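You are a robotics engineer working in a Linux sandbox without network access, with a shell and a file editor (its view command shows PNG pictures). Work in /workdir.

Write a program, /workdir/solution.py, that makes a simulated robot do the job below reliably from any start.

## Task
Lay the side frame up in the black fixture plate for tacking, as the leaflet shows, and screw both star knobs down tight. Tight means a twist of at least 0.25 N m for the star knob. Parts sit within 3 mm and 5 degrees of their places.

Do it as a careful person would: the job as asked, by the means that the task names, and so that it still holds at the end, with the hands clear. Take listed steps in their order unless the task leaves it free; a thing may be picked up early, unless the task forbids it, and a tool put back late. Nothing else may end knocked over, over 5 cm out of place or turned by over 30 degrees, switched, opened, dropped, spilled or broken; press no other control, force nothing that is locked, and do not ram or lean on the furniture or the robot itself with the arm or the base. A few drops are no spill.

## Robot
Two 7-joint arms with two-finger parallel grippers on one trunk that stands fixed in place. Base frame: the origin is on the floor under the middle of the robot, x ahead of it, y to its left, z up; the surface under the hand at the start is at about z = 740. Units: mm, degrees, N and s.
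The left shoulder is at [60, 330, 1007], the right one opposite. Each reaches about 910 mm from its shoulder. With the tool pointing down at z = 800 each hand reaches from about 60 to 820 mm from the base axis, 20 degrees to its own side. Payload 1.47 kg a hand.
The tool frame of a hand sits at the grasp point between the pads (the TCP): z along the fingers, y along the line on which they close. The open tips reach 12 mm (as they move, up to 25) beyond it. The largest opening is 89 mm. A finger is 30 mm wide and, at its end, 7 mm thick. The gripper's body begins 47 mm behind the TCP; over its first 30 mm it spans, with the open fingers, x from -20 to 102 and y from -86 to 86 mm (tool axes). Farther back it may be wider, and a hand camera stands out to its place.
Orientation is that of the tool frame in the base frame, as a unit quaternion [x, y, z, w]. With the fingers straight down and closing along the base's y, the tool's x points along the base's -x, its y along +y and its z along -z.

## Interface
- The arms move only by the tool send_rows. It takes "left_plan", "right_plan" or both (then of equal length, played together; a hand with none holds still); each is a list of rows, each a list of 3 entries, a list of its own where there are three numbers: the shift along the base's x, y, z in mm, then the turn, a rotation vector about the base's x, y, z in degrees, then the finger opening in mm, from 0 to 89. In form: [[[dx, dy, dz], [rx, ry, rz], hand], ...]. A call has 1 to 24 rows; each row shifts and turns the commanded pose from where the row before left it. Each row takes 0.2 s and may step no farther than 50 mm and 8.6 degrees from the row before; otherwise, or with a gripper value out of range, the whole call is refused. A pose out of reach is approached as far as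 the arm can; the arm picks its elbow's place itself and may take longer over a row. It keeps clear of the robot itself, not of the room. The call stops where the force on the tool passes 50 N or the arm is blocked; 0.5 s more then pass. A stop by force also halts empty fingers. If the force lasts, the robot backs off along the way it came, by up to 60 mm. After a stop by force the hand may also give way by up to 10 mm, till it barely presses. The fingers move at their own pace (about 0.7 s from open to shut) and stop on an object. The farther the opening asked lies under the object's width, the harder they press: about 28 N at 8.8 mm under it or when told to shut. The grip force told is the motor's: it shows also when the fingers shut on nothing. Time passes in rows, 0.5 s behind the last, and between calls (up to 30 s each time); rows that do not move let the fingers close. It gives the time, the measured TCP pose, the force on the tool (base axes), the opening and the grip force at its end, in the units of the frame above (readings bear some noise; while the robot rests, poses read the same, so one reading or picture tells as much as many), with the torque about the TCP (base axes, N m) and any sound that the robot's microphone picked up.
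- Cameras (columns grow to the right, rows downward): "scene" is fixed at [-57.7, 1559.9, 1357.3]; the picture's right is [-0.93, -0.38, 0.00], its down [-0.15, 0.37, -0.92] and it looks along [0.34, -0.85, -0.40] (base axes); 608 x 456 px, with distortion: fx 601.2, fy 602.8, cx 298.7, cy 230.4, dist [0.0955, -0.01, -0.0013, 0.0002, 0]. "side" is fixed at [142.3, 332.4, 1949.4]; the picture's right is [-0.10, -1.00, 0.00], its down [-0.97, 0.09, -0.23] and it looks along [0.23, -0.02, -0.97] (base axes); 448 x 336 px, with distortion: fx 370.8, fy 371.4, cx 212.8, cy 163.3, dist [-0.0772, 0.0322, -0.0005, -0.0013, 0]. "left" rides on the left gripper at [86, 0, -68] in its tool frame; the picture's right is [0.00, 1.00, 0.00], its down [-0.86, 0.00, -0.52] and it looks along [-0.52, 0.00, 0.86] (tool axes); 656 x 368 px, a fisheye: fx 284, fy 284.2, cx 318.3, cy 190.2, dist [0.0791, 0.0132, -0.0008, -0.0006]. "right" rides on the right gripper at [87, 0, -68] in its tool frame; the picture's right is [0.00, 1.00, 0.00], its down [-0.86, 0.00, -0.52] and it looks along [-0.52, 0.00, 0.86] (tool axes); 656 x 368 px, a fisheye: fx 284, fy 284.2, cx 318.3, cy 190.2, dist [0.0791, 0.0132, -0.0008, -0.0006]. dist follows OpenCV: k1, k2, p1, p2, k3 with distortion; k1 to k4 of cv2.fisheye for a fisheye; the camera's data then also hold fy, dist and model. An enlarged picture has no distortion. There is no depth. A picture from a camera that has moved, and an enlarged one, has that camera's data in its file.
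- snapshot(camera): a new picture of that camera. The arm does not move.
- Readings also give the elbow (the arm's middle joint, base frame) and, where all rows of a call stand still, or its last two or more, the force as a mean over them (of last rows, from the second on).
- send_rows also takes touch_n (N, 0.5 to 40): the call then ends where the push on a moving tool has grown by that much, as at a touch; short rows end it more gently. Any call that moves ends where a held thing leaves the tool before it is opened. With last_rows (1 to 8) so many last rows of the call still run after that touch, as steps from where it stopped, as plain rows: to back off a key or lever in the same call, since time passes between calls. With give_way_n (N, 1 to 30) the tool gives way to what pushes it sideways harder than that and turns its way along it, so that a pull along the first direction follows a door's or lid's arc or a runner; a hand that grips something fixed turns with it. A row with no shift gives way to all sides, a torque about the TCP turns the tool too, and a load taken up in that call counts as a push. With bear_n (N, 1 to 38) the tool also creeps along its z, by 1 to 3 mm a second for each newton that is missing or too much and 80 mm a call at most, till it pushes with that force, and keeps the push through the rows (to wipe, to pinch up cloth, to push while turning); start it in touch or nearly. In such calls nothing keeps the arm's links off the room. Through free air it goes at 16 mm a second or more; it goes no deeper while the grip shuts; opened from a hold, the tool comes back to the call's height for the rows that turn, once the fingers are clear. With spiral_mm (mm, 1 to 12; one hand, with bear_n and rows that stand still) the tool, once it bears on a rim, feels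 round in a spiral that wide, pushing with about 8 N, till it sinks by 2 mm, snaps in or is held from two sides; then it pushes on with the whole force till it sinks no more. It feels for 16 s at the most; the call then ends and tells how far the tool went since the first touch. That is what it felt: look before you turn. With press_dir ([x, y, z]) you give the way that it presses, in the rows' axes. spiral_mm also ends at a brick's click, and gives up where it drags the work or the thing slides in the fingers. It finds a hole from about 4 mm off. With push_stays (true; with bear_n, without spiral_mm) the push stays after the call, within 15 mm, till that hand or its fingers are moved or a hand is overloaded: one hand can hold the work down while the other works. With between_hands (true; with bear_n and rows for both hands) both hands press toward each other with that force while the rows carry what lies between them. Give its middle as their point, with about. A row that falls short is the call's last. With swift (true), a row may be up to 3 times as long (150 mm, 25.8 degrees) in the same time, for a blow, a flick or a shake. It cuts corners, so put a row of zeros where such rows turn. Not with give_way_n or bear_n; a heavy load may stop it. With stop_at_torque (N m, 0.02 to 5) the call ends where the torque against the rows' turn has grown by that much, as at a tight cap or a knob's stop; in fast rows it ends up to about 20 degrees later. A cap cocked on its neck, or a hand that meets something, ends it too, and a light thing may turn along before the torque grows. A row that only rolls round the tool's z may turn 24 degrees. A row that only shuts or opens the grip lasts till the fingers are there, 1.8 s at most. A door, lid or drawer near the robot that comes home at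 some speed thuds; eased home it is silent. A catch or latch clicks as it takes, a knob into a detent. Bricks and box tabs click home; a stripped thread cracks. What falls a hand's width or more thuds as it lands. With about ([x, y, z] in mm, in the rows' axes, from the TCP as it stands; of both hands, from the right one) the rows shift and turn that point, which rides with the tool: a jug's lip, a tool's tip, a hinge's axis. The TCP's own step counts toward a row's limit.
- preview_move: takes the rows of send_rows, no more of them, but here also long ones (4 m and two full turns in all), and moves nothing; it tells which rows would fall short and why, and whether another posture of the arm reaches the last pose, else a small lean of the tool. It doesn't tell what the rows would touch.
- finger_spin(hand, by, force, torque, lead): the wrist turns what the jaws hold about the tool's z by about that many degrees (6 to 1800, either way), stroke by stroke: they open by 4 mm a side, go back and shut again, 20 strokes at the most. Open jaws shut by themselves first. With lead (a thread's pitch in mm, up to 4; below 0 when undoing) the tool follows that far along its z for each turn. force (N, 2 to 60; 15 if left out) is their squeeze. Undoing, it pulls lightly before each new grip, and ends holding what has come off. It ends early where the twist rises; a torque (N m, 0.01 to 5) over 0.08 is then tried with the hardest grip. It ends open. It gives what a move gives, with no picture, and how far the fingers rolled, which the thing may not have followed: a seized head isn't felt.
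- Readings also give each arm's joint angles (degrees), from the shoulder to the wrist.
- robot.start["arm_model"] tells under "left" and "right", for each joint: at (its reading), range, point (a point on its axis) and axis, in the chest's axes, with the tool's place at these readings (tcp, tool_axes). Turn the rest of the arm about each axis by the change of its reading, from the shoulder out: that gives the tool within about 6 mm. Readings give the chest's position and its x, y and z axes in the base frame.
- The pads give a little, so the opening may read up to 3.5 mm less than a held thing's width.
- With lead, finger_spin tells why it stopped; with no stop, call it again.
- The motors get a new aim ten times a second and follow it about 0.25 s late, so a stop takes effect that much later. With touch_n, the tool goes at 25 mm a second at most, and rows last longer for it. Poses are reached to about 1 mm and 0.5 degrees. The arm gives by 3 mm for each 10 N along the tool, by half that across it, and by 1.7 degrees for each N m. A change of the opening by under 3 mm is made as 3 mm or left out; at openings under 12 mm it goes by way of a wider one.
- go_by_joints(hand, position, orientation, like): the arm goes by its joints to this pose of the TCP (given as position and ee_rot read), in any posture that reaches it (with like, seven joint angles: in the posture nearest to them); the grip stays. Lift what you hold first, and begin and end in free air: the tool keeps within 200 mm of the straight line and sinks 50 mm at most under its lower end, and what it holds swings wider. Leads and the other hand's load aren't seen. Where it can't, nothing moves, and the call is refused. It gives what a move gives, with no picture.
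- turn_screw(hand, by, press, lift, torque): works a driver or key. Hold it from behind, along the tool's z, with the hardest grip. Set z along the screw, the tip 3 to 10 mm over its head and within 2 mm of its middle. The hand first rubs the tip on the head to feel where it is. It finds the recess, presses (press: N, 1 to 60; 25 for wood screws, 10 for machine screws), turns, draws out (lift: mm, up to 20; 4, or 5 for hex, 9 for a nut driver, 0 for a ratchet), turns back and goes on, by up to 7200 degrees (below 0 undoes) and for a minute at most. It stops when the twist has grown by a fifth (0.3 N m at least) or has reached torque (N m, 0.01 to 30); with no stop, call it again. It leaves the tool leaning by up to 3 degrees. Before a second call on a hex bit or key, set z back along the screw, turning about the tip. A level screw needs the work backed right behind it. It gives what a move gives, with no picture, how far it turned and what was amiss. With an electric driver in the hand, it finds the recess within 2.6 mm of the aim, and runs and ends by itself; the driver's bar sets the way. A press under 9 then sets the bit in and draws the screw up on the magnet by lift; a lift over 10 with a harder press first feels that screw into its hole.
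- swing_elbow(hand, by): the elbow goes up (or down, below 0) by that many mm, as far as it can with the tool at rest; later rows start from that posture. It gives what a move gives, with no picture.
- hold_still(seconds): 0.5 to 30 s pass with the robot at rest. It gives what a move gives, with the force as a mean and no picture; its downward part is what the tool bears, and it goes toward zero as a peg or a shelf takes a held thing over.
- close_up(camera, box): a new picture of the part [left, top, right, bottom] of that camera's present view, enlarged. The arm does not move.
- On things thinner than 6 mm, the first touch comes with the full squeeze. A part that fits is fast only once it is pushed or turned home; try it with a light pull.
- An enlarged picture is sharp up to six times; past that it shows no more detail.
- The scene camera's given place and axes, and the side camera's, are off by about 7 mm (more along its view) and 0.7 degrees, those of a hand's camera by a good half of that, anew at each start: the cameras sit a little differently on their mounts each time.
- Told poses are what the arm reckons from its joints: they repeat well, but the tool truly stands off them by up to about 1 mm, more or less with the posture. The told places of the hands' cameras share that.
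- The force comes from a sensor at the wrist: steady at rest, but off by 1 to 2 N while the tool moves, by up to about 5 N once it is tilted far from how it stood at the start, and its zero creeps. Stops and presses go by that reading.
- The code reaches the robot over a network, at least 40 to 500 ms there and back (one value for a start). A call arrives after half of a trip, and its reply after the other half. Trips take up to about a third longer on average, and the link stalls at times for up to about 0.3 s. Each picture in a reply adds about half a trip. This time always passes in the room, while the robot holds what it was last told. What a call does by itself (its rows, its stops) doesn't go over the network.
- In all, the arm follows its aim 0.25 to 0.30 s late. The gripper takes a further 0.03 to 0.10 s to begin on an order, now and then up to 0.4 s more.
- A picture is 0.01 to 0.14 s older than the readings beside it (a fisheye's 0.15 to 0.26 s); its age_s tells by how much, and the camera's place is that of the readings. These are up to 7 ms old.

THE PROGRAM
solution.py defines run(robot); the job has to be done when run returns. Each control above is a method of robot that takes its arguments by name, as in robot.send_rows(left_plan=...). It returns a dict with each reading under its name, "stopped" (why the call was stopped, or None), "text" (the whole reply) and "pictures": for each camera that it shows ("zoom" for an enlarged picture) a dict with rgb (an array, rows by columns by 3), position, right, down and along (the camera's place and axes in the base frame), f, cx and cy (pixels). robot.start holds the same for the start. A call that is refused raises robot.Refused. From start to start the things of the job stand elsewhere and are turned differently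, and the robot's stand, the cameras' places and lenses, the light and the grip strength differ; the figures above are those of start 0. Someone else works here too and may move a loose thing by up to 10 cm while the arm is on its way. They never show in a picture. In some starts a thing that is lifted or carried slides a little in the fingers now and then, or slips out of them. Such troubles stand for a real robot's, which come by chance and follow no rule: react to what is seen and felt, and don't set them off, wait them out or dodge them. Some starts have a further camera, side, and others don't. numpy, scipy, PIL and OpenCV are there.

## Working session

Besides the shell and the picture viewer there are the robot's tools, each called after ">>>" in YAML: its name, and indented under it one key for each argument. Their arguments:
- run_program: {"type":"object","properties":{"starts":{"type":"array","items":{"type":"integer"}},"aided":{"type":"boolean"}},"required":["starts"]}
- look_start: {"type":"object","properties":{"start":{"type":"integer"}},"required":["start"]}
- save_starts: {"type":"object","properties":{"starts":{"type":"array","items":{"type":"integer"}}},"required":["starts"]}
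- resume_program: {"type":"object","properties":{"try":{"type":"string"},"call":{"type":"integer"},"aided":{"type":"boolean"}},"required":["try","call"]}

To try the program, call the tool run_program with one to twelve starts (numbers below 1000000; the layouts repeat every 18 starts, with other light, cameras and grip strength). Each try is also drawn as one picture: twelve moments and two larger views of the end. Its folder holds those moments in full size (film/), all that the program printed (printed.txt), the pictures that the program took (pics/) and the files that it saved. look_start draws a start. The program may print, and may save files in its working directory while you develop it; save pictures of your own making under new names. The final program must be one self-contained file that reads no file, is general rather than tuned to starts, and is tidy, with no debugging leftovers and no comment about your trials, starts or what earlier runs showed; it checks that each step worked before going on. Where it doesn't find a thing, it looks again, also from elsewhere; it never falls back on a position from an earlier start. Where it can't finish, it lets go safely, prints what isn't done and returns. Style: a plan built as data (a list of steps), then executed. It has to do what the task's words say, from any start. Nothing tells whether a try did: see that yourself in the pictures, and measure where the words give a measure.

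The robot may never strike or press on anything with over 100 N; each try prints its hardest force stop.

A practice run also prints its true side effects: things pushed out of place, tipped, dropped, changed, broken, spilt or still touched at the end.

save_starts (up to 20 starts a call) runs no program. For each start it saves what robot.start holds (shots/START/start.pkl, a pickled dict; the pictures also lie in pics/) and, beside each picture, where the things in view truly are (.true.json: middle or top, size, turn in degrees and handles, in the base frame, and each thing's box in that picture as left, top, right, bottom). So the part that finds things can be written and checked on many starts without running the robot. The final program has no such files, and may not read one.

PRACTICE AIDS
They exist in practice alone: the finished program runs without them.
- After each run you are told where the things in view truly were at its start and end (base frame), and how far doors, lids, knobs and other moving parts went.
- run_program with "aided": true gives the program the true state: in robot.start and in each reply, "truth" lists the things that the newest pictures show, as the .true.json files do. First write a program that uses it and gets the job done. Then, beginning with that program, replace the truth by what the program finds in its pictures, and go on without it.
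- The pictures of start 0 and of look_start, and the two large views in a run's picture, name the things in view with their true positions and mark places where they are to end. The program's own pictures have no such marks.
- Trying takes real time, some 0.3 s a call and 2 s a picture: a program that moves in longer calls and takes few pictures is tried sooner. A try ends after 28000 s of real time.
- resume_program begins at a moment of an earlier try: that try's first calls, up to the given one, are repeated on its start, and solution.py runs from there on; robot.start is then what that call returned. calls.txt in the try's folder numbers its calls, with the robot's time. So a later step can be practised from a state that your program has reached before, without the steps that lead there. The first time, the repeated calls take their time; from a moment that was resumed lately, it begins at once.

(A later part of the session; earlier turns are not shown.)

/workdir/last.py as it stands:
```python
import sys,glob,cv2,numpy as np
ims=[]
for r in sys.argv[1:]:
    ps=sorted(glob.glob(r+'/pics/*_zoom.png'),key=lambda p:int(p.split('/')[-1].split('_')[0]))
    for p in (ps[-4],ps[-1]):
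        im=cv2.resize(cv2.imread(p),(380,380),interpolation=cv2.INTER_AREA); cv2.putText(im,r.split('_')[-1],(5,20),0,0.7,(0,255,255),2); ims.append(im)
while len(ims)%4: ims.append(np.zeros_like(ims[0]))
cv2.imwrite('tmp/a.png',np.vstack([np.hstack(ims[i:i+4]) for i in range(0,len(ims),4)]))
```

```bash
cd /workdir; cat src/h_plan.py src/i_job.py
```

```text
# ---------------------------------------------------------------- the plan

@dataclass(eq=False)
class Part:
    """How a kind of part is taken where it stands flat."""
    shape: Shape
    width: float           # between the pads
    spots: list            # (cost, x, y, height of the fingertips, yaw of the tool) in its own frame
    tilts: tuple
    entry: float = 0.0     # how far above its place it first meets the pin, stud or hole
    gives: tuple = ()      # (cost, yaw, roll): turns that the shutting fingers may give it
    slack: float = 0.0     # how much farther than other parts it can slide down between the pads

    @cached_property
    def grips(self):
        """(cost, the tool's pose in the part's frame, the part's pose when it is set down); the first is wanted."""
        grips, back = [], frame(z=15 - fingertip(self.width))
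        for (cost, x, y, low, yaw), tilt in product(self.spots, self.tilts):
            z = low + 15 * (np.cos(np.radians(tilt)) + abs(np.sin(np.radians(tilt))))
            grips.append((cost + abs(tilt) / 3 + 3 * (tilt < 0), pointing_down(x, y, z, yaw, tilt) @ back, np.eye(4)))
        return grips

    def reaches(self, grip):
        """The poses from which the shutting fingers bring the part into this grip, each with a cost."""
        tip = frame(*apply(grip, [0, 0, fingertip(self.width)]), heading(grip))
        for cost, yaw, roll in ((0, 0, 0), *self.gives):
            lift = (self.width / 2 + 10) * abs(np.sin(np.radians(roll)))
            yield cost, frame(z=lift, yaw=yaw) @ tip @ frame(roll=roll) @ inverse(tip) @ grip


@dataclass(eq=False)
class Pinch(Part):
    """How a part is taken where it lies tipped; a spot is (cost, x, y, z, yaw, roll) between the pads."""
    tilts: tuple = tuple(range(-170, 180, 10))
    leans: tuple = (0, 20, 40)     # how far from upright it may be set down
    depths: tuple = (12, 7, 3)     # how far the fingertips reach beyond the spot
    sides: tuple = (0, 10, -10)    # how far the pads' middle lies beside it

    @cached_property
    def grips(self):
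        grips, tip, hand = [], fingertip(self.width), hand_cloud(self.width, self.width + 6)
        for (cost, *spot, yaw, roll), tilt, depth, side in product(self.spots, self.tilts, self.depths, self.sides):
            grip = frame(*spot, yaw, roll=roll) @ DOWN @ frame(pitch=tilt) @ frame(side, 0, depth - tip)
            x, y, z = apply(inverse(grip), self.shape.points).T
            cost += max(self.depths) - depth + abs(side) / 2
            if np.any((abs(x) < 17) & (z < tip + 1) & (abs(y) > self.width / 2 + 2.5) | (abs(x) < 115) & (z < -42)):
                continue
            slant = np.degrees(np.arccos(np.clip(-grip[2, 2], -1, 1)))
            for left in self.leans:
                rest = nudge(np.r_[0, 0, 0, left * unit(np.cross(UP, grip[:3, 2]))])
                rest = raised(rest, -apply(rest, self.shape.corners)[:, 2].min())
                if abs(slant - left) < 52 and apply(rest @ grip, hand)[:, 2].min() > 1.5:
                    grips.append((cost + abs(slant - left) / 8 + left / 2, grip, rest))
                    break
        return grips


def along(low, *offsets):
    """Spots along a part's x axis; a positive offset leaves its middle on the camera's side."""
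    return [(cost, offset, 0, low, 0) for cost, offset in ((0, 0), *offsets)]


def across(z, reach=0, rolls=(0,), yaws=(0,)):
    """Pinches across a part's x axis, up to reach from its middle."""
    return [(abs(x) / 3, x, 0, z, yaw, roll) for x, yaw, roll in product(range(-reach, reach + 1, 20), yaws, rolls)]


ROLLS = ((14, 0, 10), (14, 0, -10))
PINS = Part(PIN, 10, [(0, 0, 0, 38, 0), (3, 0, 0, 47, 0)], (0, 15, -15, 27, -27, 38), 18, slack=18)
RAILS = Part(RAIL, 40, along(18, (8, 15), (8, -15)), (0, 12, -12, 24), 58, ROLLS)
TUBES = Part(TUBE, 40, along(20, (5, -22), (6, 22), (16, -36)) + [(1, 0, 0, 24, 0)], (0, 12, -12, 24, -24), 40, ROLLS)
GUSSETS = Part(GUSSET, 4, [(abs(y) / 5, 31.9, y, 5.5, yaw) for y in (0, 15, -15) for yaw in (90, -90)],
               (0, 10, -10, 20, -20), 18)
BARS = Part(BAR, 22, along(2.5, (8, 18), (10, -18), (18, 35), (35, 55)), (0, 10, -10, 20, -20, 30, 40), 36, ROLLS)
COLLARS = Part(COLLAR, 25, along(2.5, (4, 7), (4, -7), (12, 10), (12, -10)), (0, 10, -10, 19, -19, -27), 22)
KNOBS = Part(KNOB, 38.3, along(4, (4, 6), (4, -6)), (0, 10, -10, 20, -20, -28), 0,
             ((4, 12, 0), (4, -12, 0), (7, 22, 0), (7, -22, 0)))
HANDLING = {part.shape: part for part in (PINS, RAILS, TUBES, GUSSETS, BARS, COLLARS, KNOBS)}

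SIDEWAYS = (90, -90)
PINCHES = [Pinch(PIN, 22, across(22), leans=(0, 97)),
           Pinch(PIN, 10, [(z / 8, 0, 0, z, 0, 0) for z in (35, 45, 55, 70)], leans=(0, 97)),
           Pinch(PIN, 12, [(10, 0, 0, 8, 0, 0)], leans=(97,)),
           Pinch(RAIL, 40, across(20, 40), depths=(4, -2, -8), sides=(0,)),
           Pinch(RAIL, 40, across(20, 20, SIDEWAYS), (0,), leans=(39,), depths=(4, -2, -8), sides=(0,)),
           Pinch(RAIL, 40, across(20, 40, SIDEWAYS), leans=(90,), depths=(4, -2), sides=(0,)),
           Pinch(TUBE, 40, across(20, 40, (0, 90)), depths=(4, -2, -8), sides=(0,)),
           Pinch(GUSSET, 4, [(abs(y) / 5, 31.9, y, 18, yaw, 0) for y in (0, 20, -20) for yaw in SIDEWAYS]),
           Pinch(BAR, 22, across(7, 60), depths=(8, 4, 1), sides=(0,)),
           Pinch(BAR, 14, across(7, 20, SIDEWAYS), (0,), leans=(45,), depths=(0, -4), sides=(0,)),
           Pinch(BAR, 14, across(7, 40, SIDEWAYS), leans=(90,), depths=(4, -4), sides=(0,)),
           Pinch(COLLAR, 25, across(6)),
           Pinch(COLLAR, 12, across(6, rolls=SIDEWAYS), (0,), leans=(50,), depths=(0, -5), sides=(0,)),
           Pinch(KNOB, 40, across(17, yaws=(0, 30)), leans=(0, 15, 48, 90))]


@dataclass(eq=False)
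class Step:
    """A part goes to its place in the plate's frame; a knob is then screwed down by travel."""
    part: Part
    place: np.ndarray
    travel: float = 0.0

    def __str__(self):
        return f"{self.part.shape.name} ({self.place[0, 3]:.0f}, {self.place[1, 3]:.0f})"


PLAN = ([Step(PINS, frame(80 * x, 140 * y, 7)) for x, y in CORNERS]
        + [Step(RAILS, frame(x, 0, 33, 90)) for x in (80, -80)]
        + [Step(TUBES, frame(0, y, 33)) for y in SEATS]
        + [Step(GUSSETS, frame(80 * x, 140 * y, 73, np.degrees(np.arctan2(-y, -x)))) for x, y in CORNERS]
        + [Step(BARS, frame(0, y, 73)) for y in STUDS]
        + [Step(COLLARS, frame(0, y, 87)) for y in STUDS]
        + [Step(KNOBS, frame(0, y, 109), travel=10) for y in STUDS])
# The gussets can still swing on their pins, so they are looked over once more at the end.
LOOK_OVER = [step for step in PLAN if step.part is GUSSETS]
# Large parts are looked for first, so that their ends and corners are not taken for small ones.
STOCK = {part: sum(step.part is part for step in PLAN) for part in (RAILS, TUBES, GUSSETS, BARS, COLLARS, KNOBS, PINS)}


# ---------------------------------------------------------------- ways to take and lay a part

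CROWDING = {-1: np.inf, 0: 40, 1.5: 14, 3: 5, 6: 1.5, 9: 0, 21: 0}  # the cost of a margin round the fingers
AWKWARD = 22  # the cost from which a detour may pay
DETOUR = 14
DRAG = 120


@dataclass
class Move:
    """One way to take a thing and bring it to a seat."""
    cost: float
    hand: Hand
    thing: Thing
    part: Part                # None if the thing is not gripped, but dragged
    reach: np.ndarray         # the tool's pose in the thing's frame, as it lies
    grip: np.ndarray          # the same, once it is held
    opening: float
    seat: np.ndarray          # the thing's pose when it is let go; for a mere pick, relative to what it stands on
    release: float = 0.0
    step: Step = None         # the step that it completes, unless it only sets the thing aside


def cheapest(moves):
    return min(filter(None, moves), key=lambda move: move.cost, default=None)


def cost_of(move):
    return move.cost if move else np.inf


def finger_room(part, tool, relief):
    """The cost of opening and shutting the fingers at this pose, and the opening to use."""
    return min((extra + CROWDING[relief.room(apply(tool, hand_cloud(part.width, part.width + play)))],
                part.width + play) for extra, play in ((0, 11), (4, 6)))


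def alike(shape, pose):
    """All the poses in which the thing would look the same."""
    return [pose @ frame(yaw=yaw) for yaw in np.arange(0, 360, shape.period or 15)]


def backed_off(tool):
    """The pose just above the tool's from which it can come down without moving across the pads."""
    way = UP - tool[2, 1] * tool[:3, 1]
    return frame(*25 * way / way[2]) @ tool


def can_work_at(hand, tool, relief):
    """Whether the hand reaches this pose, and can open wide above it."""
    lift = relief.lift(apply(tool, hand_cloud(Hand.WIDE)))
    return lift < 130 < hand.chain.headroom(tool) and hand.chain.solve(tool) is not None


def picks(hand, thing, relief, centred=False):
    """The ways for this hand to take the thing, the cheapest first."""
    shape, moves = thing.shape, []
    parts = [part for part in PINCHES if part.shape is shape] if thing.tipped else [HANDLING[shape]]
    grips = [(part, cost + extra, reach, grip, rest) for part in parts for cost, grip, rest in part.grips
             for extra, reach in part.reaches(grip)
             if not (centred and lean(grip) + apart(grip, np.eye(4)) > 1)]
    for (part, cost, reach, grip, rest), turn in product(grips, alike(shape, np.eye(4))):
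        tool = thing.pose @ turn @ reach
        if tool[2, 2] < -0.52 and abs(tool[2, 1]) < 0.45 and hand.chain.headroom(tool) > 130:
            crowding, opening = finger_room(part, tool, relief)
            cost += crowding + abs(hand.chain.roll_for(tool)) / 100
            cost += thing.tipped * (lean(tool) / 8 + 30 * abs(tool[2, 1]))
            cost += DETOUR * sum(distance(tool, snag) < 35 for snag in hand.snags)
            moves.append(Move(cost, hand, thing, part, turn @ reach, grip, opening, rest))
    return (move for move in sorted(moves, key=cost_of)
            if move.cost < np.inf and can_work_at(hand, thing.pose @ move.reach, relief))


def best_move(hand, thing, places, relief, step=None):
    """The cheapest way for this hand to bring the thing to one of the places, or None."""
    to_screw, chain, best = bool(step and step.travel), hand.chain, None
    for pick in islice(picks(hand, thing, relief, to_screw), 400):
        if pick.cost >= cost_of(best):
            break
        roll = 130 * chain.sense if to_screw else chain.roll_for(thing.pose @ pick.reach)
        for place in places:
            seat = place @ pick.seat
            tool = seat @ pick.grip
            cost = pick.cost + abs(chain.roll_for(tool) - roll) / (10 if to_screw else 150)
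            if not step:  # a part that stays tipped is best taken up again if it points across the arm
                cost += apart(seat, thing.pose) / 100 + 30 * abs(seat[:2, 2] @ unit(seat[:2, 3] - chain.shoulder[:2]))
            if cost < cost_of(best) and chain.headroom(tool) > 130:
                crowding, release = finger_room(pick.part, tool, relief)
                if cost + crowding < cost_of(best) and can_work_at(hand, tool, relief):
                    best = replace(pick, cost=cost + crowding, seat=seat, release=release, step=step)
    return best


def drags(hand, thing, relief, opening=6):
    """Ways to slide the thing off with the fingertips on top of it, the shortest first."""
    body, (x, y, _) = apply(thing.pose, thing.shape.points), apply(thing.pose, thing.shape.middle)
    z = body[np.argsort(np.linalg.norm(body[:, :2] - [x, y], axis=1))[:16], 2].max()

    def is_free(tool):
        return relief.room(apply(tool, hand_cloud(opening))) >= 0

    tools = [pointing_down(x, y, z, yaw, tilt) @ frame(15 * np.sign(tilt), 0, -fingertip(opening))
             for tilt, yaw in product((0, 15, -15, 30, -30), range(0, 360, 15))]
    tools = [tool for tool in tools if is_free(tool) and can_work_at(hand, tool, relief)]
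    for length, way in product((30, 55, 90, 140), range(0, 360, 15)):
        shifts = [frame(*far * frame(yaw=way)[:2, 0]) for far in range(5, length + 1, 5)]
        seat = shifts[-1] @ thing.pose
        if within(relief.outline, seat[:3, 3]) > 50 and all(
                np.all(relief.height(apply(shift, body)) < body[:, 2] + 3) for shift in shifts):
            for tool in sorted(tools, key=lambda tool: abs(wrap(heading(tool) - way, 180)) + lean(tool)):
                if all(is_free(shift @ tool) for shift in shifts) and can_work_at(hand, shifts[-1] @ tool, relief):
                    reach = inverse(thing.pose) @ tool
                    yield Move(DRAG + length / 10, hand, thing, None, reach, reach, opening, seat)
                    break


# ---------------------------------------------------------------- the job

# Where the cameras look, in the plate's frame: x, y, yaw from the arm's bearing, tilt.
CALIBRATION = {
    "left": [(60, 130, 310, 0), (-60, 130, 220, 10), (0, 0, 180, 31), (-60, -130, 140, 10), (60, -130, 50, 0)],
    "right": [(50, -140, 310, 0), (-60, 0, 200, 25), (-60, -140, 140, 10), (0, -60, 50, 0)]}
# Points of the bench to look at, in the plate's frame; the right hand takes their mirror images.
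SURVEY = [(-170, 150), (-120, 480), (140, 430)]
SECOND_SURVEY = [(120, 100), (-200, 0), (-200, 320), (0, 300), (-150, 620), (100, 620), (280, 330)]
# The sides from which a missing part is looked for: yaw from the arm's bearing, tilt.
FROM_AFAR = [(290, 20), (180, 31), (70, 20)]
FROM_NEAR = [(60, 0), (180, 31), (180, 0), (300, 0)]
# Where parts are set down: least and most distance from the shoulder, least distance from the bench's edges.
# The first zone is for tipped parts, which call for a tilted hand.
ZONES = [(340, 540, 80), (290, 640, 50), (270, 715, 20)]
# Where a pin is tried round its hole, one spot after the other; if it were rubbed about, it would swing in the fingers.
PROBES = [(0, 0), (2.4, 0), (-2.4, 0), (1.2, 2), (-1.2, -2), (1.2, -2), (-1.2, 2), (4.8, 0), (-4.8, 0)]
PATIENCE = 5000  # seconds, after which no further search is begun


class Scout:
    """Finds things with the hand cameras, and keeps the list of them."""

    def __init__(self, robot):
        self.left, self.right = self.hands = [Hand(robot, "left"), Hand(robot, "right")]
        self.working = self.right
        self.bench = Bench(self.hands)
        self.plates = {}  # the plate's pose as each hand reckons it

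    def use(self, hand):
        """Only one hand at a time is over the middle of the bench."""
        if self.working is not hand:
            self.working.park(self.bench.relief())
            self.working = hand
        return hand

    def look_down(self, hand, point, away, twist=180, tilt=31):
        yaw = hand.chain.polar(np.array(point))[0] + twist
        return self.use(hand).look_at(point, away, self.bench.relief(), yaw, tilt)

    def find_plate(self):
        """Looks for the plate till a view shows all three seats, so that one pose plainly stands out."""
< truncated lines 281-408 >
...lf.bench.relief(),
                                heading(hand.pose) + turn, tilt)
            pose = fit([view], shape.edges, seat, leeway(shape, spread))
            if support([view], shape.edges, pose)[0] > 0.42:
                return pose
        return None


class Planner(Scout):
    """Chooses what to take next, with which hand and how."""

    def move_to(self, thing, seats_for, step=None):
        relief = self.bench.relief(without=[thing])
        moves = [best_move(hand, thing, seats_for(hand), relief, step) for hand in self.hands]
        return cheapest(move and replace(move, cost=move.cost + 8 * (move.hand is self.right)) for move in moves)

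    def direct_move(self, step, thing):
        if thing.tipped or thing.shape is not step.part.shape:
            return None
        return self.move_to(thing, lambda hand: alike(thing.shape, self.plates[hand] @ step.place), step)

    def built(self, steps):
        return [Thing(step.part.shape, self.plates[self.left] @ step.place) for step in steps]

    def free_seats(self, hand, thing):
        """Free places on the bench where this hand can take the thing with ease, the nearest first."""
        part, relief = HANDLING[thing.shape], self.bench.relief(adding=self.built(PLAN))
        points, grip = cloud(part.shape.solids) + [0, 0, 16], part.grips[0][1]
        spots = [frame(x, y, BENCH) for x, y in product(range(200, 860, 25), range(-500, 950, 25))]
        spots = sorted((spot for spot in spots if relief.lift(apply(spot, [[0, 0, 16]])) < 0),
                       key=lambda spot: apart(spot, thing.pose))
        for near, far, margin in ZONES[not thing.tipped:]:
            seats = (spot @ frame(yaw=yaw) for spot in spots if near < hand.chain.polar(spot[:3, 3])[1] < far
                     for yaw in range(0, 360, 15 if part is RAILS else 30))
            seats = list(islice((
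                seat for seat in seats if relief.lift(apply(seat, points)) < 0
                and all(within(self.bench.outline, corner) > margin for corner in apply(seat, part.shape.corners))
                and finger_room(part, seat @ grip, relief)[0] == 0 and can_work_at(hand, seat @ grip, relief)), 200))
            if len(seats) > 10:
                break
        return seats

    def aside_move(self, thing):
        """Sets a thing down where the left hand takes it with ease; a tipped one is first turned upright."""
        seats = lru_cache(lambda hand: self.free_seats(hand, thing))
        move = self.move_to(thing, lambda hand: seats(hand if thing.tipped else self.left))
        return cost_of(move) > DRAG and self.drag_move(thing) or move and replace(move, cost=move.cost + DETOUR)

    def drag_move(self, thing):
        """Slides a thing that the fingers cannot get round to where they can; a standing pin would topple."""
        if thing.shape is PIN and lean(thing.pose) < 30:
            return None
        moves = (move for hand in self.hands for move in drags(hand, thing, self.bench.relief(without=[thing])))
        move = cheapest(replace(move, cost=move.cost + self.ease(replace(thing, pose=move.seat), [thing]))
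                        for move in islice(moves, 30))
        return move if cost_of(move) < np.inf else None

    def ease(self, thing, without=(), adding=()):
        """The cost of taking the thing, if the bench were so changed."""
        relief = self.bench.relief([thing, *without], adding)
        return min(cost_of(next(picks(hand, thing, relief), None)) for hand in self.hands)

    def hemmed_in_later(self, step):
        """A part that is easy to take now, but will not be once the frame stands beside it."""
        plate = apply(self.plates[self.left], PLATE.solids[0][:4])[:, :2]
        for thing in self.bench.loose:
            earlier = list(takewhile(lambda other: other.part.shape is not thing.shape, PLAN))
            near = max(within(plate, corner) for corner in apply(thing.pose, thing.shape.corners)) > -45
            if near and step in earlier and not thing.tipped:
                gone = [other for other in self.bench.loose if other.shape in {done.part.shape for done in earlier}]
                later = self.ease(thing, gone, self.built(earlier))
                if later > AWKWARD and self.ease(thing) < min(later - DETOUR, 2 * AWKWARD):
                    return thing
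        return None

    def clearing_moves(self, thing):
        """Moves that set aside a neighbour of the thing, each with the cost of taking the thing afterwards."""
        for other in self.bench.loose:
            if 0 < apart(other.pose, thing.pose) < other.shape.radius + thing.shape.radius + 40:
                after = self.ease(thing, [other])
                move = after < self.ease(thing) - DETOUR and self.aside_move(other)
                if move:
                    yield replace(move, cost=move.cost + after)

    def choose(self, step, things):
        """The move that takes one of the things to the step's place, or else prepares that."""
        move = cheapest(self.direct_move(step, thing) for thing in things)
        if cost_of(move) > AWKWARD:
            movable = [thing for thing in things if not thing.set_aside or not move and self.ease(thing) > AWKWARD]
            move = cheapest([move] + [self.aside_move(thing) for thing in movable])
        if cost_of(move) > AWKWARD + DETOUR:
            move = cheapest([move] + [other for thing in things for other in self.clearing_moves(thing)])
        return move

    def next_move(self, step):
        """Strays come first, then what the frame would hem in, then the step's own part."""
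        move = self.choose(step, self.strays())
        hemmed_in = not move and self.hemmed_in_later(step)
        return move or hemmed_in and self.aside_move(hemmed_in) or self.choose(step, self.loose(step.part))


class Job(Planner):
    """Carries the steps out."""

    def __init__(self, robot):
        super().__init__(robot)
        self.placed = {}   # for each step the thing in its place, and the hand that put it there
        self.home = set()  # the steps whose part was felt to be down, or tight

    def pick(self, move):
        hand, thing, relief = self.use(move.hand), move.thing, self.bench.relief()
        hand.snags.append(thing.pose @ move.reach)
        near = backed_off(thing.pose @ move.reach)
        rise = max(30, relief.lift(apply(near, hand_cloud(Hand.WIDE, move.opening))))
        hand.travel(raised(near, rise), relief)
        if not thing.tipped:
            self.refit(hand.look(), thing, 4, 0.5)
        goal = thing.pose @ move.reach
        hand.move(raised(backed_off(goal), rise))
        hand.set_fingers(move.opening)
        hand.feel([backed_off(goal), goal], 8)
        if hand.pose[2, 3] > goal[2, 3] + 3:
            if thing.tipped:
                self.bench.forget(thing)
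            raise Lost(f"the fingers met something on their way to the {thing.shape.name}", goal)
        hand.settle(goal)
        self.bench.forget(thing)
        tare = hand.moment
        hand.grasp(move.part, goal, move.grip)
        if move.part is RAILS and move.step:
            hand.weigh(tare)

    def drag(self, move):
        """Slides the thing under the fingertips; where it has ended is then looked up anew."""
        hand, start, relief = self.use(move.hand), move.thing.pose @ move.reach, self.bench.relief()
        hand.travel(raised(start, max(30, relief.lift(apply(start, hand_cloud(Hand.WIDE, move.opening))))), relief)
        hand.set_fingers(move.opening)
        hand.feel([raised(start, -15)], 3)
        self.bench.lose(move.thing)
        goal = move.seat @ inverse(move.thing.pose) @ hand.pose
        hand.send(hand.line(hand.pose, goal, 6), bear_n=6, press_dir=[0, 0, -1])
        hand.rise(self.bench.relief(adding=[move.thing, replace(move.thing, pose=move.seat)]))

    def put(self, hand, seat):
        """Brings the held part over its seat and feels it home."""
        part, height = hand.part, hand.part.entry
        hand.travel(hand.holding_at(raised(seat, height + part.slack + 22)), self.bench.relief())
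        for shift in PROBES if part is PINS else 4 * PROBES[:1]:
            over = hand.holding_at(raised(seat @ frame(*shift), height + 10))
            hand.feel([over], 6)
            hand.settle(over)
            if hand.lower(seat) or part is KNOBS:
                return
            height = hand.height_over(seat)
            if part is TUBES:  # one end has caught on a rail
                seat = seat @ frame(-1.5 * np.sign(hand.bearing_side() @ seat[:3, 0]))
            elif part is not PINS:
                hand.feel_round()
                if hand.lower(seat):
                    return
            hand.move(raised(hand.pose, 12), 10)
        hand.wary += min(part.shape.radius, 60)  # it may have swung in the fingers
        raise Trouble(f"the {part.shape.name} did not go home")

    def lay(self, hand, seat, release):
        """Sets the held part down on the bench."""
        shape = hand.part.shape
        hand.travel(hand.holding_at(raised(seat, hand.part.slack + 35)), self.bench.relief())
        hand.feel([hand.holding_at(raised(seat, -10))], 5, 3)
        if lean(seat) < 1:
            self.bench.loose.append(Thing(shape, seat, set_aside=True))
        else:
            self.bench.leads.append(seat[:3, 3])
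        hand.release(release)
        hand.done()
        if abs(hand.pose[2, 1]) > 0.3:  # a finger is under the part
            hand.move(hand.pose @ frame(z=-30), 6)
        hand.rise(self.bench.relief(adding=[Thing(shape, seat)]))

    def seat_of(self, step, hand):
        """Where the step's part is to end, as this hand reckons it."""
        return self.plates[hand] @ raised(step.place, -step.travel)

    def book(self, step, hand):
        """Lists the step's part as being in its place."""
        self.bench.fixed.append(Thing(step.part.shape, self.seat_of(step, hand)))
        self.placed[step] = self.bench.fixed[-1], hand

    def let_go(self, move):
        """Leaves the held part in its place; a knob is first screwed down."""
        hand, step = move.hand, move.step
        self.book(step, hand)
        if step.travel:
            hand.screw_down((self.seat_of(step, hand) @ move.grip)[2, 3], step.travel)
        self.home.add(step)
        hand.release(move.release)
        hand.done()
        hand.rise(self.bench.relief())

    def deliver(self, move):
        """Takes the thing and brings it to its seat."""
        hand = move.hand
        self.pick(move)
        hand.rise(self.bench.relief())
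        if not move.step:
            self.lay(hand, move.seat, move.release)
            return
        try:
            self.put(hand, move.seat)
        except Trouble:
            if apart(hand.pose, move.seat @ move.grip) < 12:  # this part or a lost one may have dropped into the place
                self.book(move.step, hand)
            raise
        self.let_go(move)

    def fetch(self, step):
        """Makes one move towards having the step's part in its place."""
        if self.bench.leads or not self.loose(step.part):
            self.search()
        move = self.next_move(step)
        if move and not move.thing.tipped:
            self.inspect(move)
            move = self.choose(step, [move.thing]) if move.step else self.aside_move(move.thing)
        if not move:
            for thing in self.strays():
                self.bench.lose(thing)
            raise Trouble(f"no {step.part.shape.name} can be taken")
        if move.part:
            self.deliver(move)
        else:
            self.drag(move)

    def check(self, step):
        """Tells whether the part sits in its place; if it lies askew or was not felt home, it is set right."""
        thing, hand = self.placed[step]
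        if step.travel and step in self.home:  # the twist has told already
            return True
        shape, seat, move = thing.shape, self.seat_of(step, hand), None
        seen = self.sight(self.use(hand), shape, seat)
        if seen is not None:
            turned = abs(heading(inverse(seat) @ seen)) if shape.period > 60 else 0
            if step in self.home and apart(seen, seat) < 2.6 and turned < 3.5:
                return True
            thing.pose = raised(seen, step.travel / 2)
            moves = picks(hand, thing, self.bench.relief(without=[thing]), centred=bool(step.travel))
            move = len(hand.snags) < 5 and next(moves, None)
        self.home.discard(step)
        if not move:
            self.bench.forget(self.placed.pop(step)[0])
            raise Lost(f"the {shape.name} is not in its place", seat)
        self.pick(move)
        if not step.travel:
            seats = alike(shape, seat if shape.period else seen)
            seat = min(seats, key=lambda pose: distance(pose, hand.pose @ hand.held))
            hand.feel([hand.holding_at(seat)], 10, 1)
            hand.lower(seat)
        self.let_go(replace(move, step=step, release=move.opening))
        return False

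    def set_down(self, hand):
        """Lays what the hand holds on a free place of the bench."""
        part, grip, relief = hand.part, inverse(hand.held), self.bench.relief()
        _, _, rest = min(part.grips, key=lambda known: distance(known[1], grip))
        hand.rise(relief)
        for place in self.free_seats(hand, Thing(part.shape, hand.pose @ hand.held)):
            crowding, release = finger_room(part, raised(place @ rest @ grip, 6), relief)
            if crowding < DETOUR and can_work_at(hand, place @ rest @ grip, relief):
                self.lay(hand, place @ rest, release)
                return
        raise Trouble(f"there is no place to set the {part.shape.name} down")

    def free_hand(self):
        hand = self.working
        if hand.part:
            self.set_down(hand)
        elif hand.opening < hand.gap - 3:
            hand.release(min(hand.gap + 11, Hand.WIDE))
        hand.rise(self.bench.relief())

    def carry_out(self, step):
        for _ in range(14):
            try:
                self.free_hand()
                if step not in self.placed:
                    self.fetch(step)
                if step in self.placed and self.check(step):
                    return
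            except Trouble as trouble:
                print(f"{step}: {trouble}")
                if isinstance(trouble, Lost):
                    self.bench.leads.append(trouble.where)
        raise Trouble(f"too many tries at the {step}")

    def stand_clear(self):
        with suppress(Trouble):
            self.free_hand()
        with suppress(Trouble):
            self.working.park(self.bench.relief())


def run(robot):
    job, steps = Job(robot), PLAN + LOOK_OVER
    try:
        job.survey()
        while steps:
            job.carry_out(steps[0])
            steps = steps[1:]
    except Trouble as trouble:
        print(f"Stopped: {trouble}. Not done:", ", ".join(map(str, dict.fromkeys(steps))))
    job.stand_clear()
```

```bash
cd /workdir; cat src/e_hand.py; cat t52.py fv.py
```

```text
# ---------------------------------------------------------------- hands

def cloud(solids):
    """Points on the bounding boxes of the solids."""
    points = []
    for solid in solids:
        low, high = solid.min(axis=0), solid.max(axis=0)
        counts = np.clip(np.ceil((high - low) / 5), 1, 10).astype(int)
        shares = np.indices(counts + 1).reshape(3, -1).T / counts
        points.append(low + (high - low) * shares[(shares % 1 == 0).any(axis=1)])
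    return np.vstack(points)


@lru_cache(maxsize=None)
def hand_cloud(*openings):
    return np.unique(np.vstack([cloud(gripper(opening)) for opening in openings]), axis=0)


class Relief:
    """The heights of the things on the bench, widened by several margins."""
    chart = Chart([-100, -900], [1200, 1200])
    margins = np.array([0, 1.5, 3, 6, 9, 21])

    def __init__(self, things, outline):
        self.outline, heights = outline, np.full(self.chart.size, BENCH, np.float32)
        for solid in sorted((solid for thing in things for solid in thing.solids), key=lambda solid: solid[:, 2].max()):
            self.chart.paint(heights, solid, solid[:, 2].max())
        sizes = (2 * self.margins / self.chart.step + 1).astype(int)
        self.layers = np.dstack([cv2.dilate(heights, cv2.getStructuringElement(cv2.MORPH_ELLIPSE, (size, size)))
                                 for size in sizes])
        self.cores = cv2.erode(heights, np.ones((5, 5), np.uint8))

    def cells(self, points):
        cells = np.clip(np.round(self.chart.cells(points)).astype(int), 0, np.subtract(self.chart.size, 1))
        return cells[..., 0], cells[..., 1]

    def height(self, points):
        """The height of what is surely under each point."""
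        return self.cores[self.cells(points)]

    def depths(self, points):
        return (self.layers[self.cells(points)] - points[:, 2:]).max(axis=0)

    def room(self, points):
        """The widest margin that the points keep to all sides; below 0 if they touch something."""
        return max(self.margins[self.depths(points) < -0.8], default=-1)

    def lift(self, points):
        """How far the points have to rise to pass everything safely."""
        return self.depths(points)[-1] + 15


class Hand:
    """One arm with its gripper and camera."""
    WIDE = 89.0

    def __init__(self, robot, side):
        self.robot, self.side = robot, side
        self.chain = Chain(robot.start, side)
        self.mount = np.zeros(6)
        self.opening = self.WIDE
        self.part = self.held = None
        self.snags = []    # the poses at which it has tried to take a part in vain
        self.wary = 0.0    # how much higher it travels, after it has met something unknown
        self.note(robot.start)

    def note(self, reply):
        self.pose = frame(*reply[self.side + "_position"])
        self.pose[:3, :3] = Rotation.from_quat(reply[self.side + "_ee_rot"]).as_matrix()
        self.joints = np.array(reply[self.side + "_joint angles"])
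        self.gap, self.force = reply[self.side + "_opening"], np.linalg.norm(reply[self.side + "_wrist_force"])
        self.moment, self.time = np.array(reply[self.side + "_moment"]), reply["t"]
        stopped = reply.get("stopped") or ""
        if self.part and ("left the tool" in stopped or self.gap < self.opening + 1.2):
            name, self.part = self.part.shape.name, None
            raise Lost(f"the {name} slipped out of the fingers", self.pose)
        return stopped

    # ---- moving

    def send(self, poses, **options):
        """One call with a row for each pose; tells why it stopped, if it did."""
        rows = [[(b[:3, 3] - a[:3, 3]).tolist(), turn_of(b @ inverse(a)).tolist(), float(self.opening)]
                for a, b in zip([self.pose] + poses, poses)]
        try:
            return self.note(self.robot.send_rows(**{self.side + "_plan": rows}, **options))
        except self.robot.Refused as refusal:
            raise Trouble(f"a move of the {self.side} hand was refused: {refusal}") from refusal

    def follow(self, poses, **options):
        """Moves through the poses, taking them up again where a call fell short; tells why it stopped."""
        hitches = 0
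        while poses:
            stopped = self.send(poses[:24], **options)
            if stopped:
                return stopped
            misses = [distance(self.pose, pose) for pose in poses[:24]]
            if misses[-1] < 5:
                poses = poses[24:]
            elif self.force > 7:
                return "it bears on something"
            elif hitches < 2:
                hitches, nearest = hitches + 1, int(np.argmin(misses))
                poses = self.line(self.pose, poses[nearest]) + poses[nearest + 1:]
            else:
                raise Trouble(f"the {self.side} hand does not reach")
        return ""

    @staticmethod
    def line(start, goal, step=49.0):
        """Evenly spaced poses from start to goal."""
        shift, turn = goal[:3, 3] - start[:3, 3], turn_of(goal @ inverse(start))
        count = int(max(np.linalg.norm(shift) / step, np.linalg.norm(turn) / 8.3)) + 1
        return [between(start, goal, share) for share in np.linspace(0, 1, count + 1)[1:]]

    def drive(self, poses):
        """Follows the poses through free air and comes to rest at the last."""
        legs = zip([self.pose] + poses, poses + poses[-1:])
        stopped = self.follow([pose for start, goal in legs for pose in self.line(start, goal)])
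        if stopped:
            self.wary += 15
            raise Trouble(f"the {self.side} hand did not get through: {stopped}")

    def move(self, goal, step=30.0):
        self.drive(self.line(self.pose, goal, step))

    def feel(self, goals, force, step=4.0):
        """Moves gently through the goals, till it touches something; tells whether it did."""
        legs = zip([self.pose] + goals, goals)
        return self.follow([pose for start, goal in legs for pose in self.line(start, goal, step)], touch_n=force)

    def settle(self, goal):
        """Creeps sideways till it is in line with the goal; by halves, since small steps overshoot."""
        for _ in range(3):
            if apart(self.pose, goal) < 0.45:
                break
            self.send([between(self.pose, raised(goal, self.pose[2, 3] - goal[2, 3]), 0.5)])

    def twist(self, angle, shift, step, **options):
        """Turns about the upright through the TCP; tells whether it was stopped."""
        x, y, z = self.pose[:3, 3]
        shares = np.linspace(0, 1, int(np.ceil(abs(angle) / step)) + 1)[1:]
        return bool(self.follow([frame(x, y, z + t * shift, t * angle) @ frame(-x, -y, -z) @ self.pose
                                 for t in shares], **options))

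    def body(self):
        """Points on the hand and on what it holds, as far out as that may slide, in the tool's frame."""
        points = hand_cloud(round(self.gap))
        if self.part:
            points = np.vstack([points, apply(raised(self.held, self.part.slack), cloud(self.part.shape.solids))])
        return points

    def rise(self, relief):
        """Goes straight up till it is clear of everything."""
        lift = min(relief.lift(apply(self.pose, self.body())) + self.wary, self.chain.headroom(self.pose))
        if lift > 0:
            self.move(raised(self.pose, lift), 15)

    def route(self, goal, relief, pull):
        """A way round the shoulder with its cost, or None.

        An empty hand stays high. A part is carried low, slowly and away from the bench's edges.
        """
        poses, body = self.chain.arc(self.pose, goal, self.joints[6], pull, 30 if self.part else 46), self.body()
        needs = np.array([relief.lift(apply(pose, body)) for pose in poses])
        rooms = np.array([self.chain.headroom(pose) for pose in poses])
        heights = np.array([pose[2, 3] for pose in poses])
        if np.any((np.maximum(needs, 0) > rooms)[1:]) or needs.max() > 280:
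            return None
        needs += self.wary
        if self.part:
            floors, count = heights + needs, np.arange(len(poses))
            floors[[0, -1]] = np.maximum(floors, heights)[[0, -1]]
            floors = np.max(floors - 25 * np.maximum(np.abs(count - count[:, None]) - 1, 0), axis=1)
            risk = 3 * np.mean([max(0, 80 - within(relief.outline, pose[:3, 3])) for pose in poses])
        else:
            floors, risk = np.maximum(heights, np.max((heights + needs)[needs > 0], initial=BENCH)), 0
        lifts = np.minimum(floors - heights, np.maximum(rooms, 0))
        return floors.mean() + risk + abs(pull) / 4, [raised(pose, lift) for pose, lift in zip(poses, lifts)]

    def travel(self, goal, relief):
        """Goes up as far as the way needs, round the shoulder, and down to the goal."""
        routes = [self.route(goal, relief, pull) for pull in (0, 60, -60, 130, -130, 200)]
        if not any(routes):
            raise Trouble(f"the {self.side} hand has no free way")
        _, poses = min(filter(None, routes), key=lambda route: route[0])
        up = self.line(self.pose, poses[0], 30) + poses[:1] if poses[0][2, 3] > self.pose[2, 3] + 1 else []
        down = poses[-1:] + self.line(poses[-1], goal, 30) if poses[-1][2, 3] > goal[2, 3] + 1 else []
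        self.drive(up + poses[1:] + down)

    def straighten(self, relief):
        """Brings a drifting elbow back up, where the hand has room for it."""
        joints = self.chain.solve(self.pose)
        if joints is None or abs(self.joints[2]) < 15:
            return
        sweep = [self.chain.forward(self.joints + t * (joints - self.joints))[0] for t in (0.25, 0.5, 0.75)]
        if all(relief.lift(apply(pose, self.body())) < 0 for pose in sweep):
            orientation = Rotation.from_matrix(self.pose[:3, :3]).as_quat()
            with suppress(self.robot.Refused):
                self.note(self.robot.go_by_joints(hand=self.side, position=self.pose[:3, 3].tolist(),
                                                  orientation=orientation.tolist(), like=joints.tolist()))
            self.send([self.pose])

    def park(self, relief):
        side = self.chain.sense
        self.travel(pointing_down(300, 640 * side, 1070, 130 * side), relief)

    # ---- looking

    def viewpoints(self, point, away, yaw, tilt, relief):
        """Poses from which the camera looks at the point, those nearest to this yaw first."""
        bearing, radius = self.chain.polar(point)
        for shift, turn in product((0, 50, 100, 160), sorted(range(-180, 180, 20), key=abs)):
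            aim = self.chain.around(bearing, radius + shift * np.sign(500 - radius))
            pose = pointing_down(*aim, point[2], yaw + turn, tilt)
            pose = pose @ frame(pitch=-31) @ frame(z=-away) @ frame(pitch=31) @ inverse(EYE)
            if (self.chain.headroom(pose) > 60 and self.chain.solve(pose) is not None
                    and relief.lift(apply(pose, hand_cloud(self.WIDE))) < 0):
                yield pose

    def look_at(self, point, away, relief, yaw, tilt=31.0):
        for goal in islice(self.viewpoints(np.array(point), away, yaw, tilt, relief), 0, 9, 3):
            with suppress(Trouble):
                self.travel(goal, relief)
                self.straighten(relief)
                return self.look()
        raise Trouble(f"the {self.side} hand cannot look there")

    def look(self):
        if not self.part and self.opening != self.WIDE:
            self.set_fingers(self.WIDE)
        picture = self.robot.close_up(camera=self.side, box=[144, 0, 512, 368])["pictures"]["zoom"]
        return View(picture, self.pose, self.gap, self.mount)

    # ---- holding

    def set_fingers(self, opening):
        self.opening = opening
        self.send([self.pose])

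    def shut_on(self, part):
        self.set_fingers(max(0, part.width - 12))
        if not part.width - 4.5 < self.gap < part.width + 4.5:
            raise Lost(f"the fingers did not shut on the {part.shape.name}", self.pose)

    def grasp(self, part, goal, grip):
        """Shuts the fingers on the part; they centre it between them."""
        self.shut_on(part)
        x, _, z = apply(inverse(self.pose), goal[:3, 3])
        self.part, self.held = part, frame(x, 0, z) @ inverse(grip)

    def weigh(self, tare):
        """Lifts the held part a little, and puts it back if it hangs far to one side."""
        start, part = self.pose, self.part
        self.move(raised(start, 10), 10)
        if abs((self.moment - tare) @ start[:3, 1]) > 0.15:
            self.feel([start], 6)
            self.release(part.width + 11)
            raise Lost(f"the {part.shape.name} was not gripped at its middle", start)

    def release(self, opening):
        self.part = None
        self.set_fingers(opening)

    def holding_at(self, pose):
        """The tool's pose that brings the held part to this pose."""
        return pose @ inverse(self.held)

    def height_over(self, seat):
        return (self.pose @ self.held)[2, 3] - seat[2, 3]

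    def is_caught(self):
        """Tells by a light push to the side whether the held part stands in a hole."""
        start = raised(self.pose, 3)
        self.move(start)
        touched = self.feel([start @ frame(y=11)], 4, 1)
        self.feel([start], 10, 1)
        return bool(touched)

    def lower(self, seat):
        """Lowers the held part till it bears; tells whether it has gone onto its pin or into its hole.

        A part with slack may have slid so far in the fingers that its height does not tell.
        """
        part = self.part
        self.feel([raised(self.pose, -self.height_over(seat) - 5)], 6, 2)
        entered = self.height_over(seat) < 0.7 * part.entry or part.slack > 0 and self.is_caught()
        if entered and self.height_over(seat) > 2:
            self.feel([raised(self.pose, -self.height_over(seat) - 4)], 14, 2)
        return entered

    def feel_round(self):
        """Lets a part that bears on a rim find its hole or its pin."""
        self.send([self.pose] * 4, bear_n=10, spiral_mm=4, press_dir=[0, 0, -1])

    def bearing_side(self):
        """Presses lightly, and tells in which level direction the held part bears."""
        free = self.moment
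        self.send([raised(self.pose, -3)] * 3)
        return np.cross(UP, self.moment - free)

    def is_fast(self):
        """Tells by a light pull whether the held part is fast."""
        start = self.pose
        self.feel([raised(start, 10)], 4, 1.5)
        return self.pose[2, 3] < start[2, 3] + 1.5

    def is_tight(self, tare):
        """Turns the held knob on a little, since a stop draws it back, and reads the twist at rest."""
        self.twist(-12, 0, 3, stop_at_torque=1.5)
        return self.moment[2] - tare[2] > TIGHT

    def done(self):
        """Forgets the troubles that it had with the last part."""
        self.snags, self.wary = [], 0.0

    def screw_down(self, floor, travel):
        """Turns the held knob clockwise, stroke by stroke, till it is tight; the TCP ends about at the floor."""
        knob, tare, turned = self.part, self.moment, 0.0
        top = raised(self.pose, min(0, floor + travel - self.pose[2, 3]))
        for _ in range(25):
            start, room = self.pose, min(240, 160 + self.chain.sense * self.joints[6])
            sweep = knob.shape.period * (room // knob.shape.period)
            height = top[2, 3] - THREAD_PITCH * (turned + sweep) / 360
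            sink = np.clip(start[2, 3] - max(height, floor), 0, 2)
            stiff = self.twist(-sweep, -sink, 20 if height > floor + 2 else 10, stop_at_torque=TIGHT + 0.05)
            turned += (heading(start) - heading(self.pose) + 20) % 360 - 20
            if self.part and not self.is_fast():
                raise Trouble(f"the {knob.shape.name} has not caught its thread")
            if stiff and self.is_tight(tare):
                return
            self.release(knob.width + 14)
            room = 160 - self.chain.sense * self.joints[6]
            sink = max(0, self.pose[2, 3] - max(height, floor) - 1)
            self.twist(knob.shape.period * (room // knob.shape.period), -sink, 22)
            self.settle(frame(*top[:2, 3], self.pose[2, 3], heading(self.pose)) @ DOWN)
            self.shut_on(knob)
        raise Trouble(f"the {knob.shape.name} does not tighten")
exec(open('/workdir/fv.py').read())
run='036_start232'; HOLE=rim(disc(5.1),40)
vs=[view(run,k) for k in range(6)]
plate,mount=calibrate(vs,frame(455,150,740)); print(xyy(plate),mount); pickle.dump((plate,mount),open('tmp/m232.pkl','wb'))
def holes(v,pose):
    r=[]
    for x in (140,-140):
        p=fit([v],HOLE,pose@frame(x),[6,4,0,0,0,0]); b,s=support([v],HOLE,p); r.append(round(float(b*s),2) if s>0.5 else None)
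    return r
for ks,g in ((range(41,56),frame(444,476,740,-26)),((96,97),frame(525,549,740,-16)),((101,102,106,107),frame(625,475,740,-30))):
    for k in ks:
        v=view(run,k,mount); p=fit([v],RAIL.edges,g,leeway(RAIL,8)); print(k,xyy(p),np.round(support([v],RAIL.edges,p),2),np.round(support([v],RAIL.ends,p),2),holes(v,p))
# views rebuilt from the pictures of a final-build try
exec(open('/workdir/dev.py').read())
import json
def pics(run): return sorted(glob.glob(f'runs/{run}/pics/*_zoom.png'),key=lambda p:int(p.split('/')[-1].split('_')[0]))
_p=load('031_start124')[0]; _v=mk(_p); CAM=inverse(_p[1])@_v.told
def view(run,n,mount=np.zeros(6)):
    p=pics(run)[n]; j=json.load(open(p[:-3]+'json')); j['rgb']=cv2.imread(p)[:,:,::-1].copy()
    told=frame(*j['position']); told[:3,:3]=Rotation.from_matrix(np.transpose([j['right'],j['down'],j['along']])).as_matrix()
    return View(j,told@inverse(CAM),88.7,mount)
```

```bash
cd /workdir; python3 last.py runs/036* ; ls runs/038_start232 runs/038_start232/pics
```

```text
runs/038_start232:
calls.txt
film
film.png
pics
printed.txt
solution.py

runs/038_start232/pics:
164_zoom.json
164_zoom.png
165_left.json
165_left.png
```

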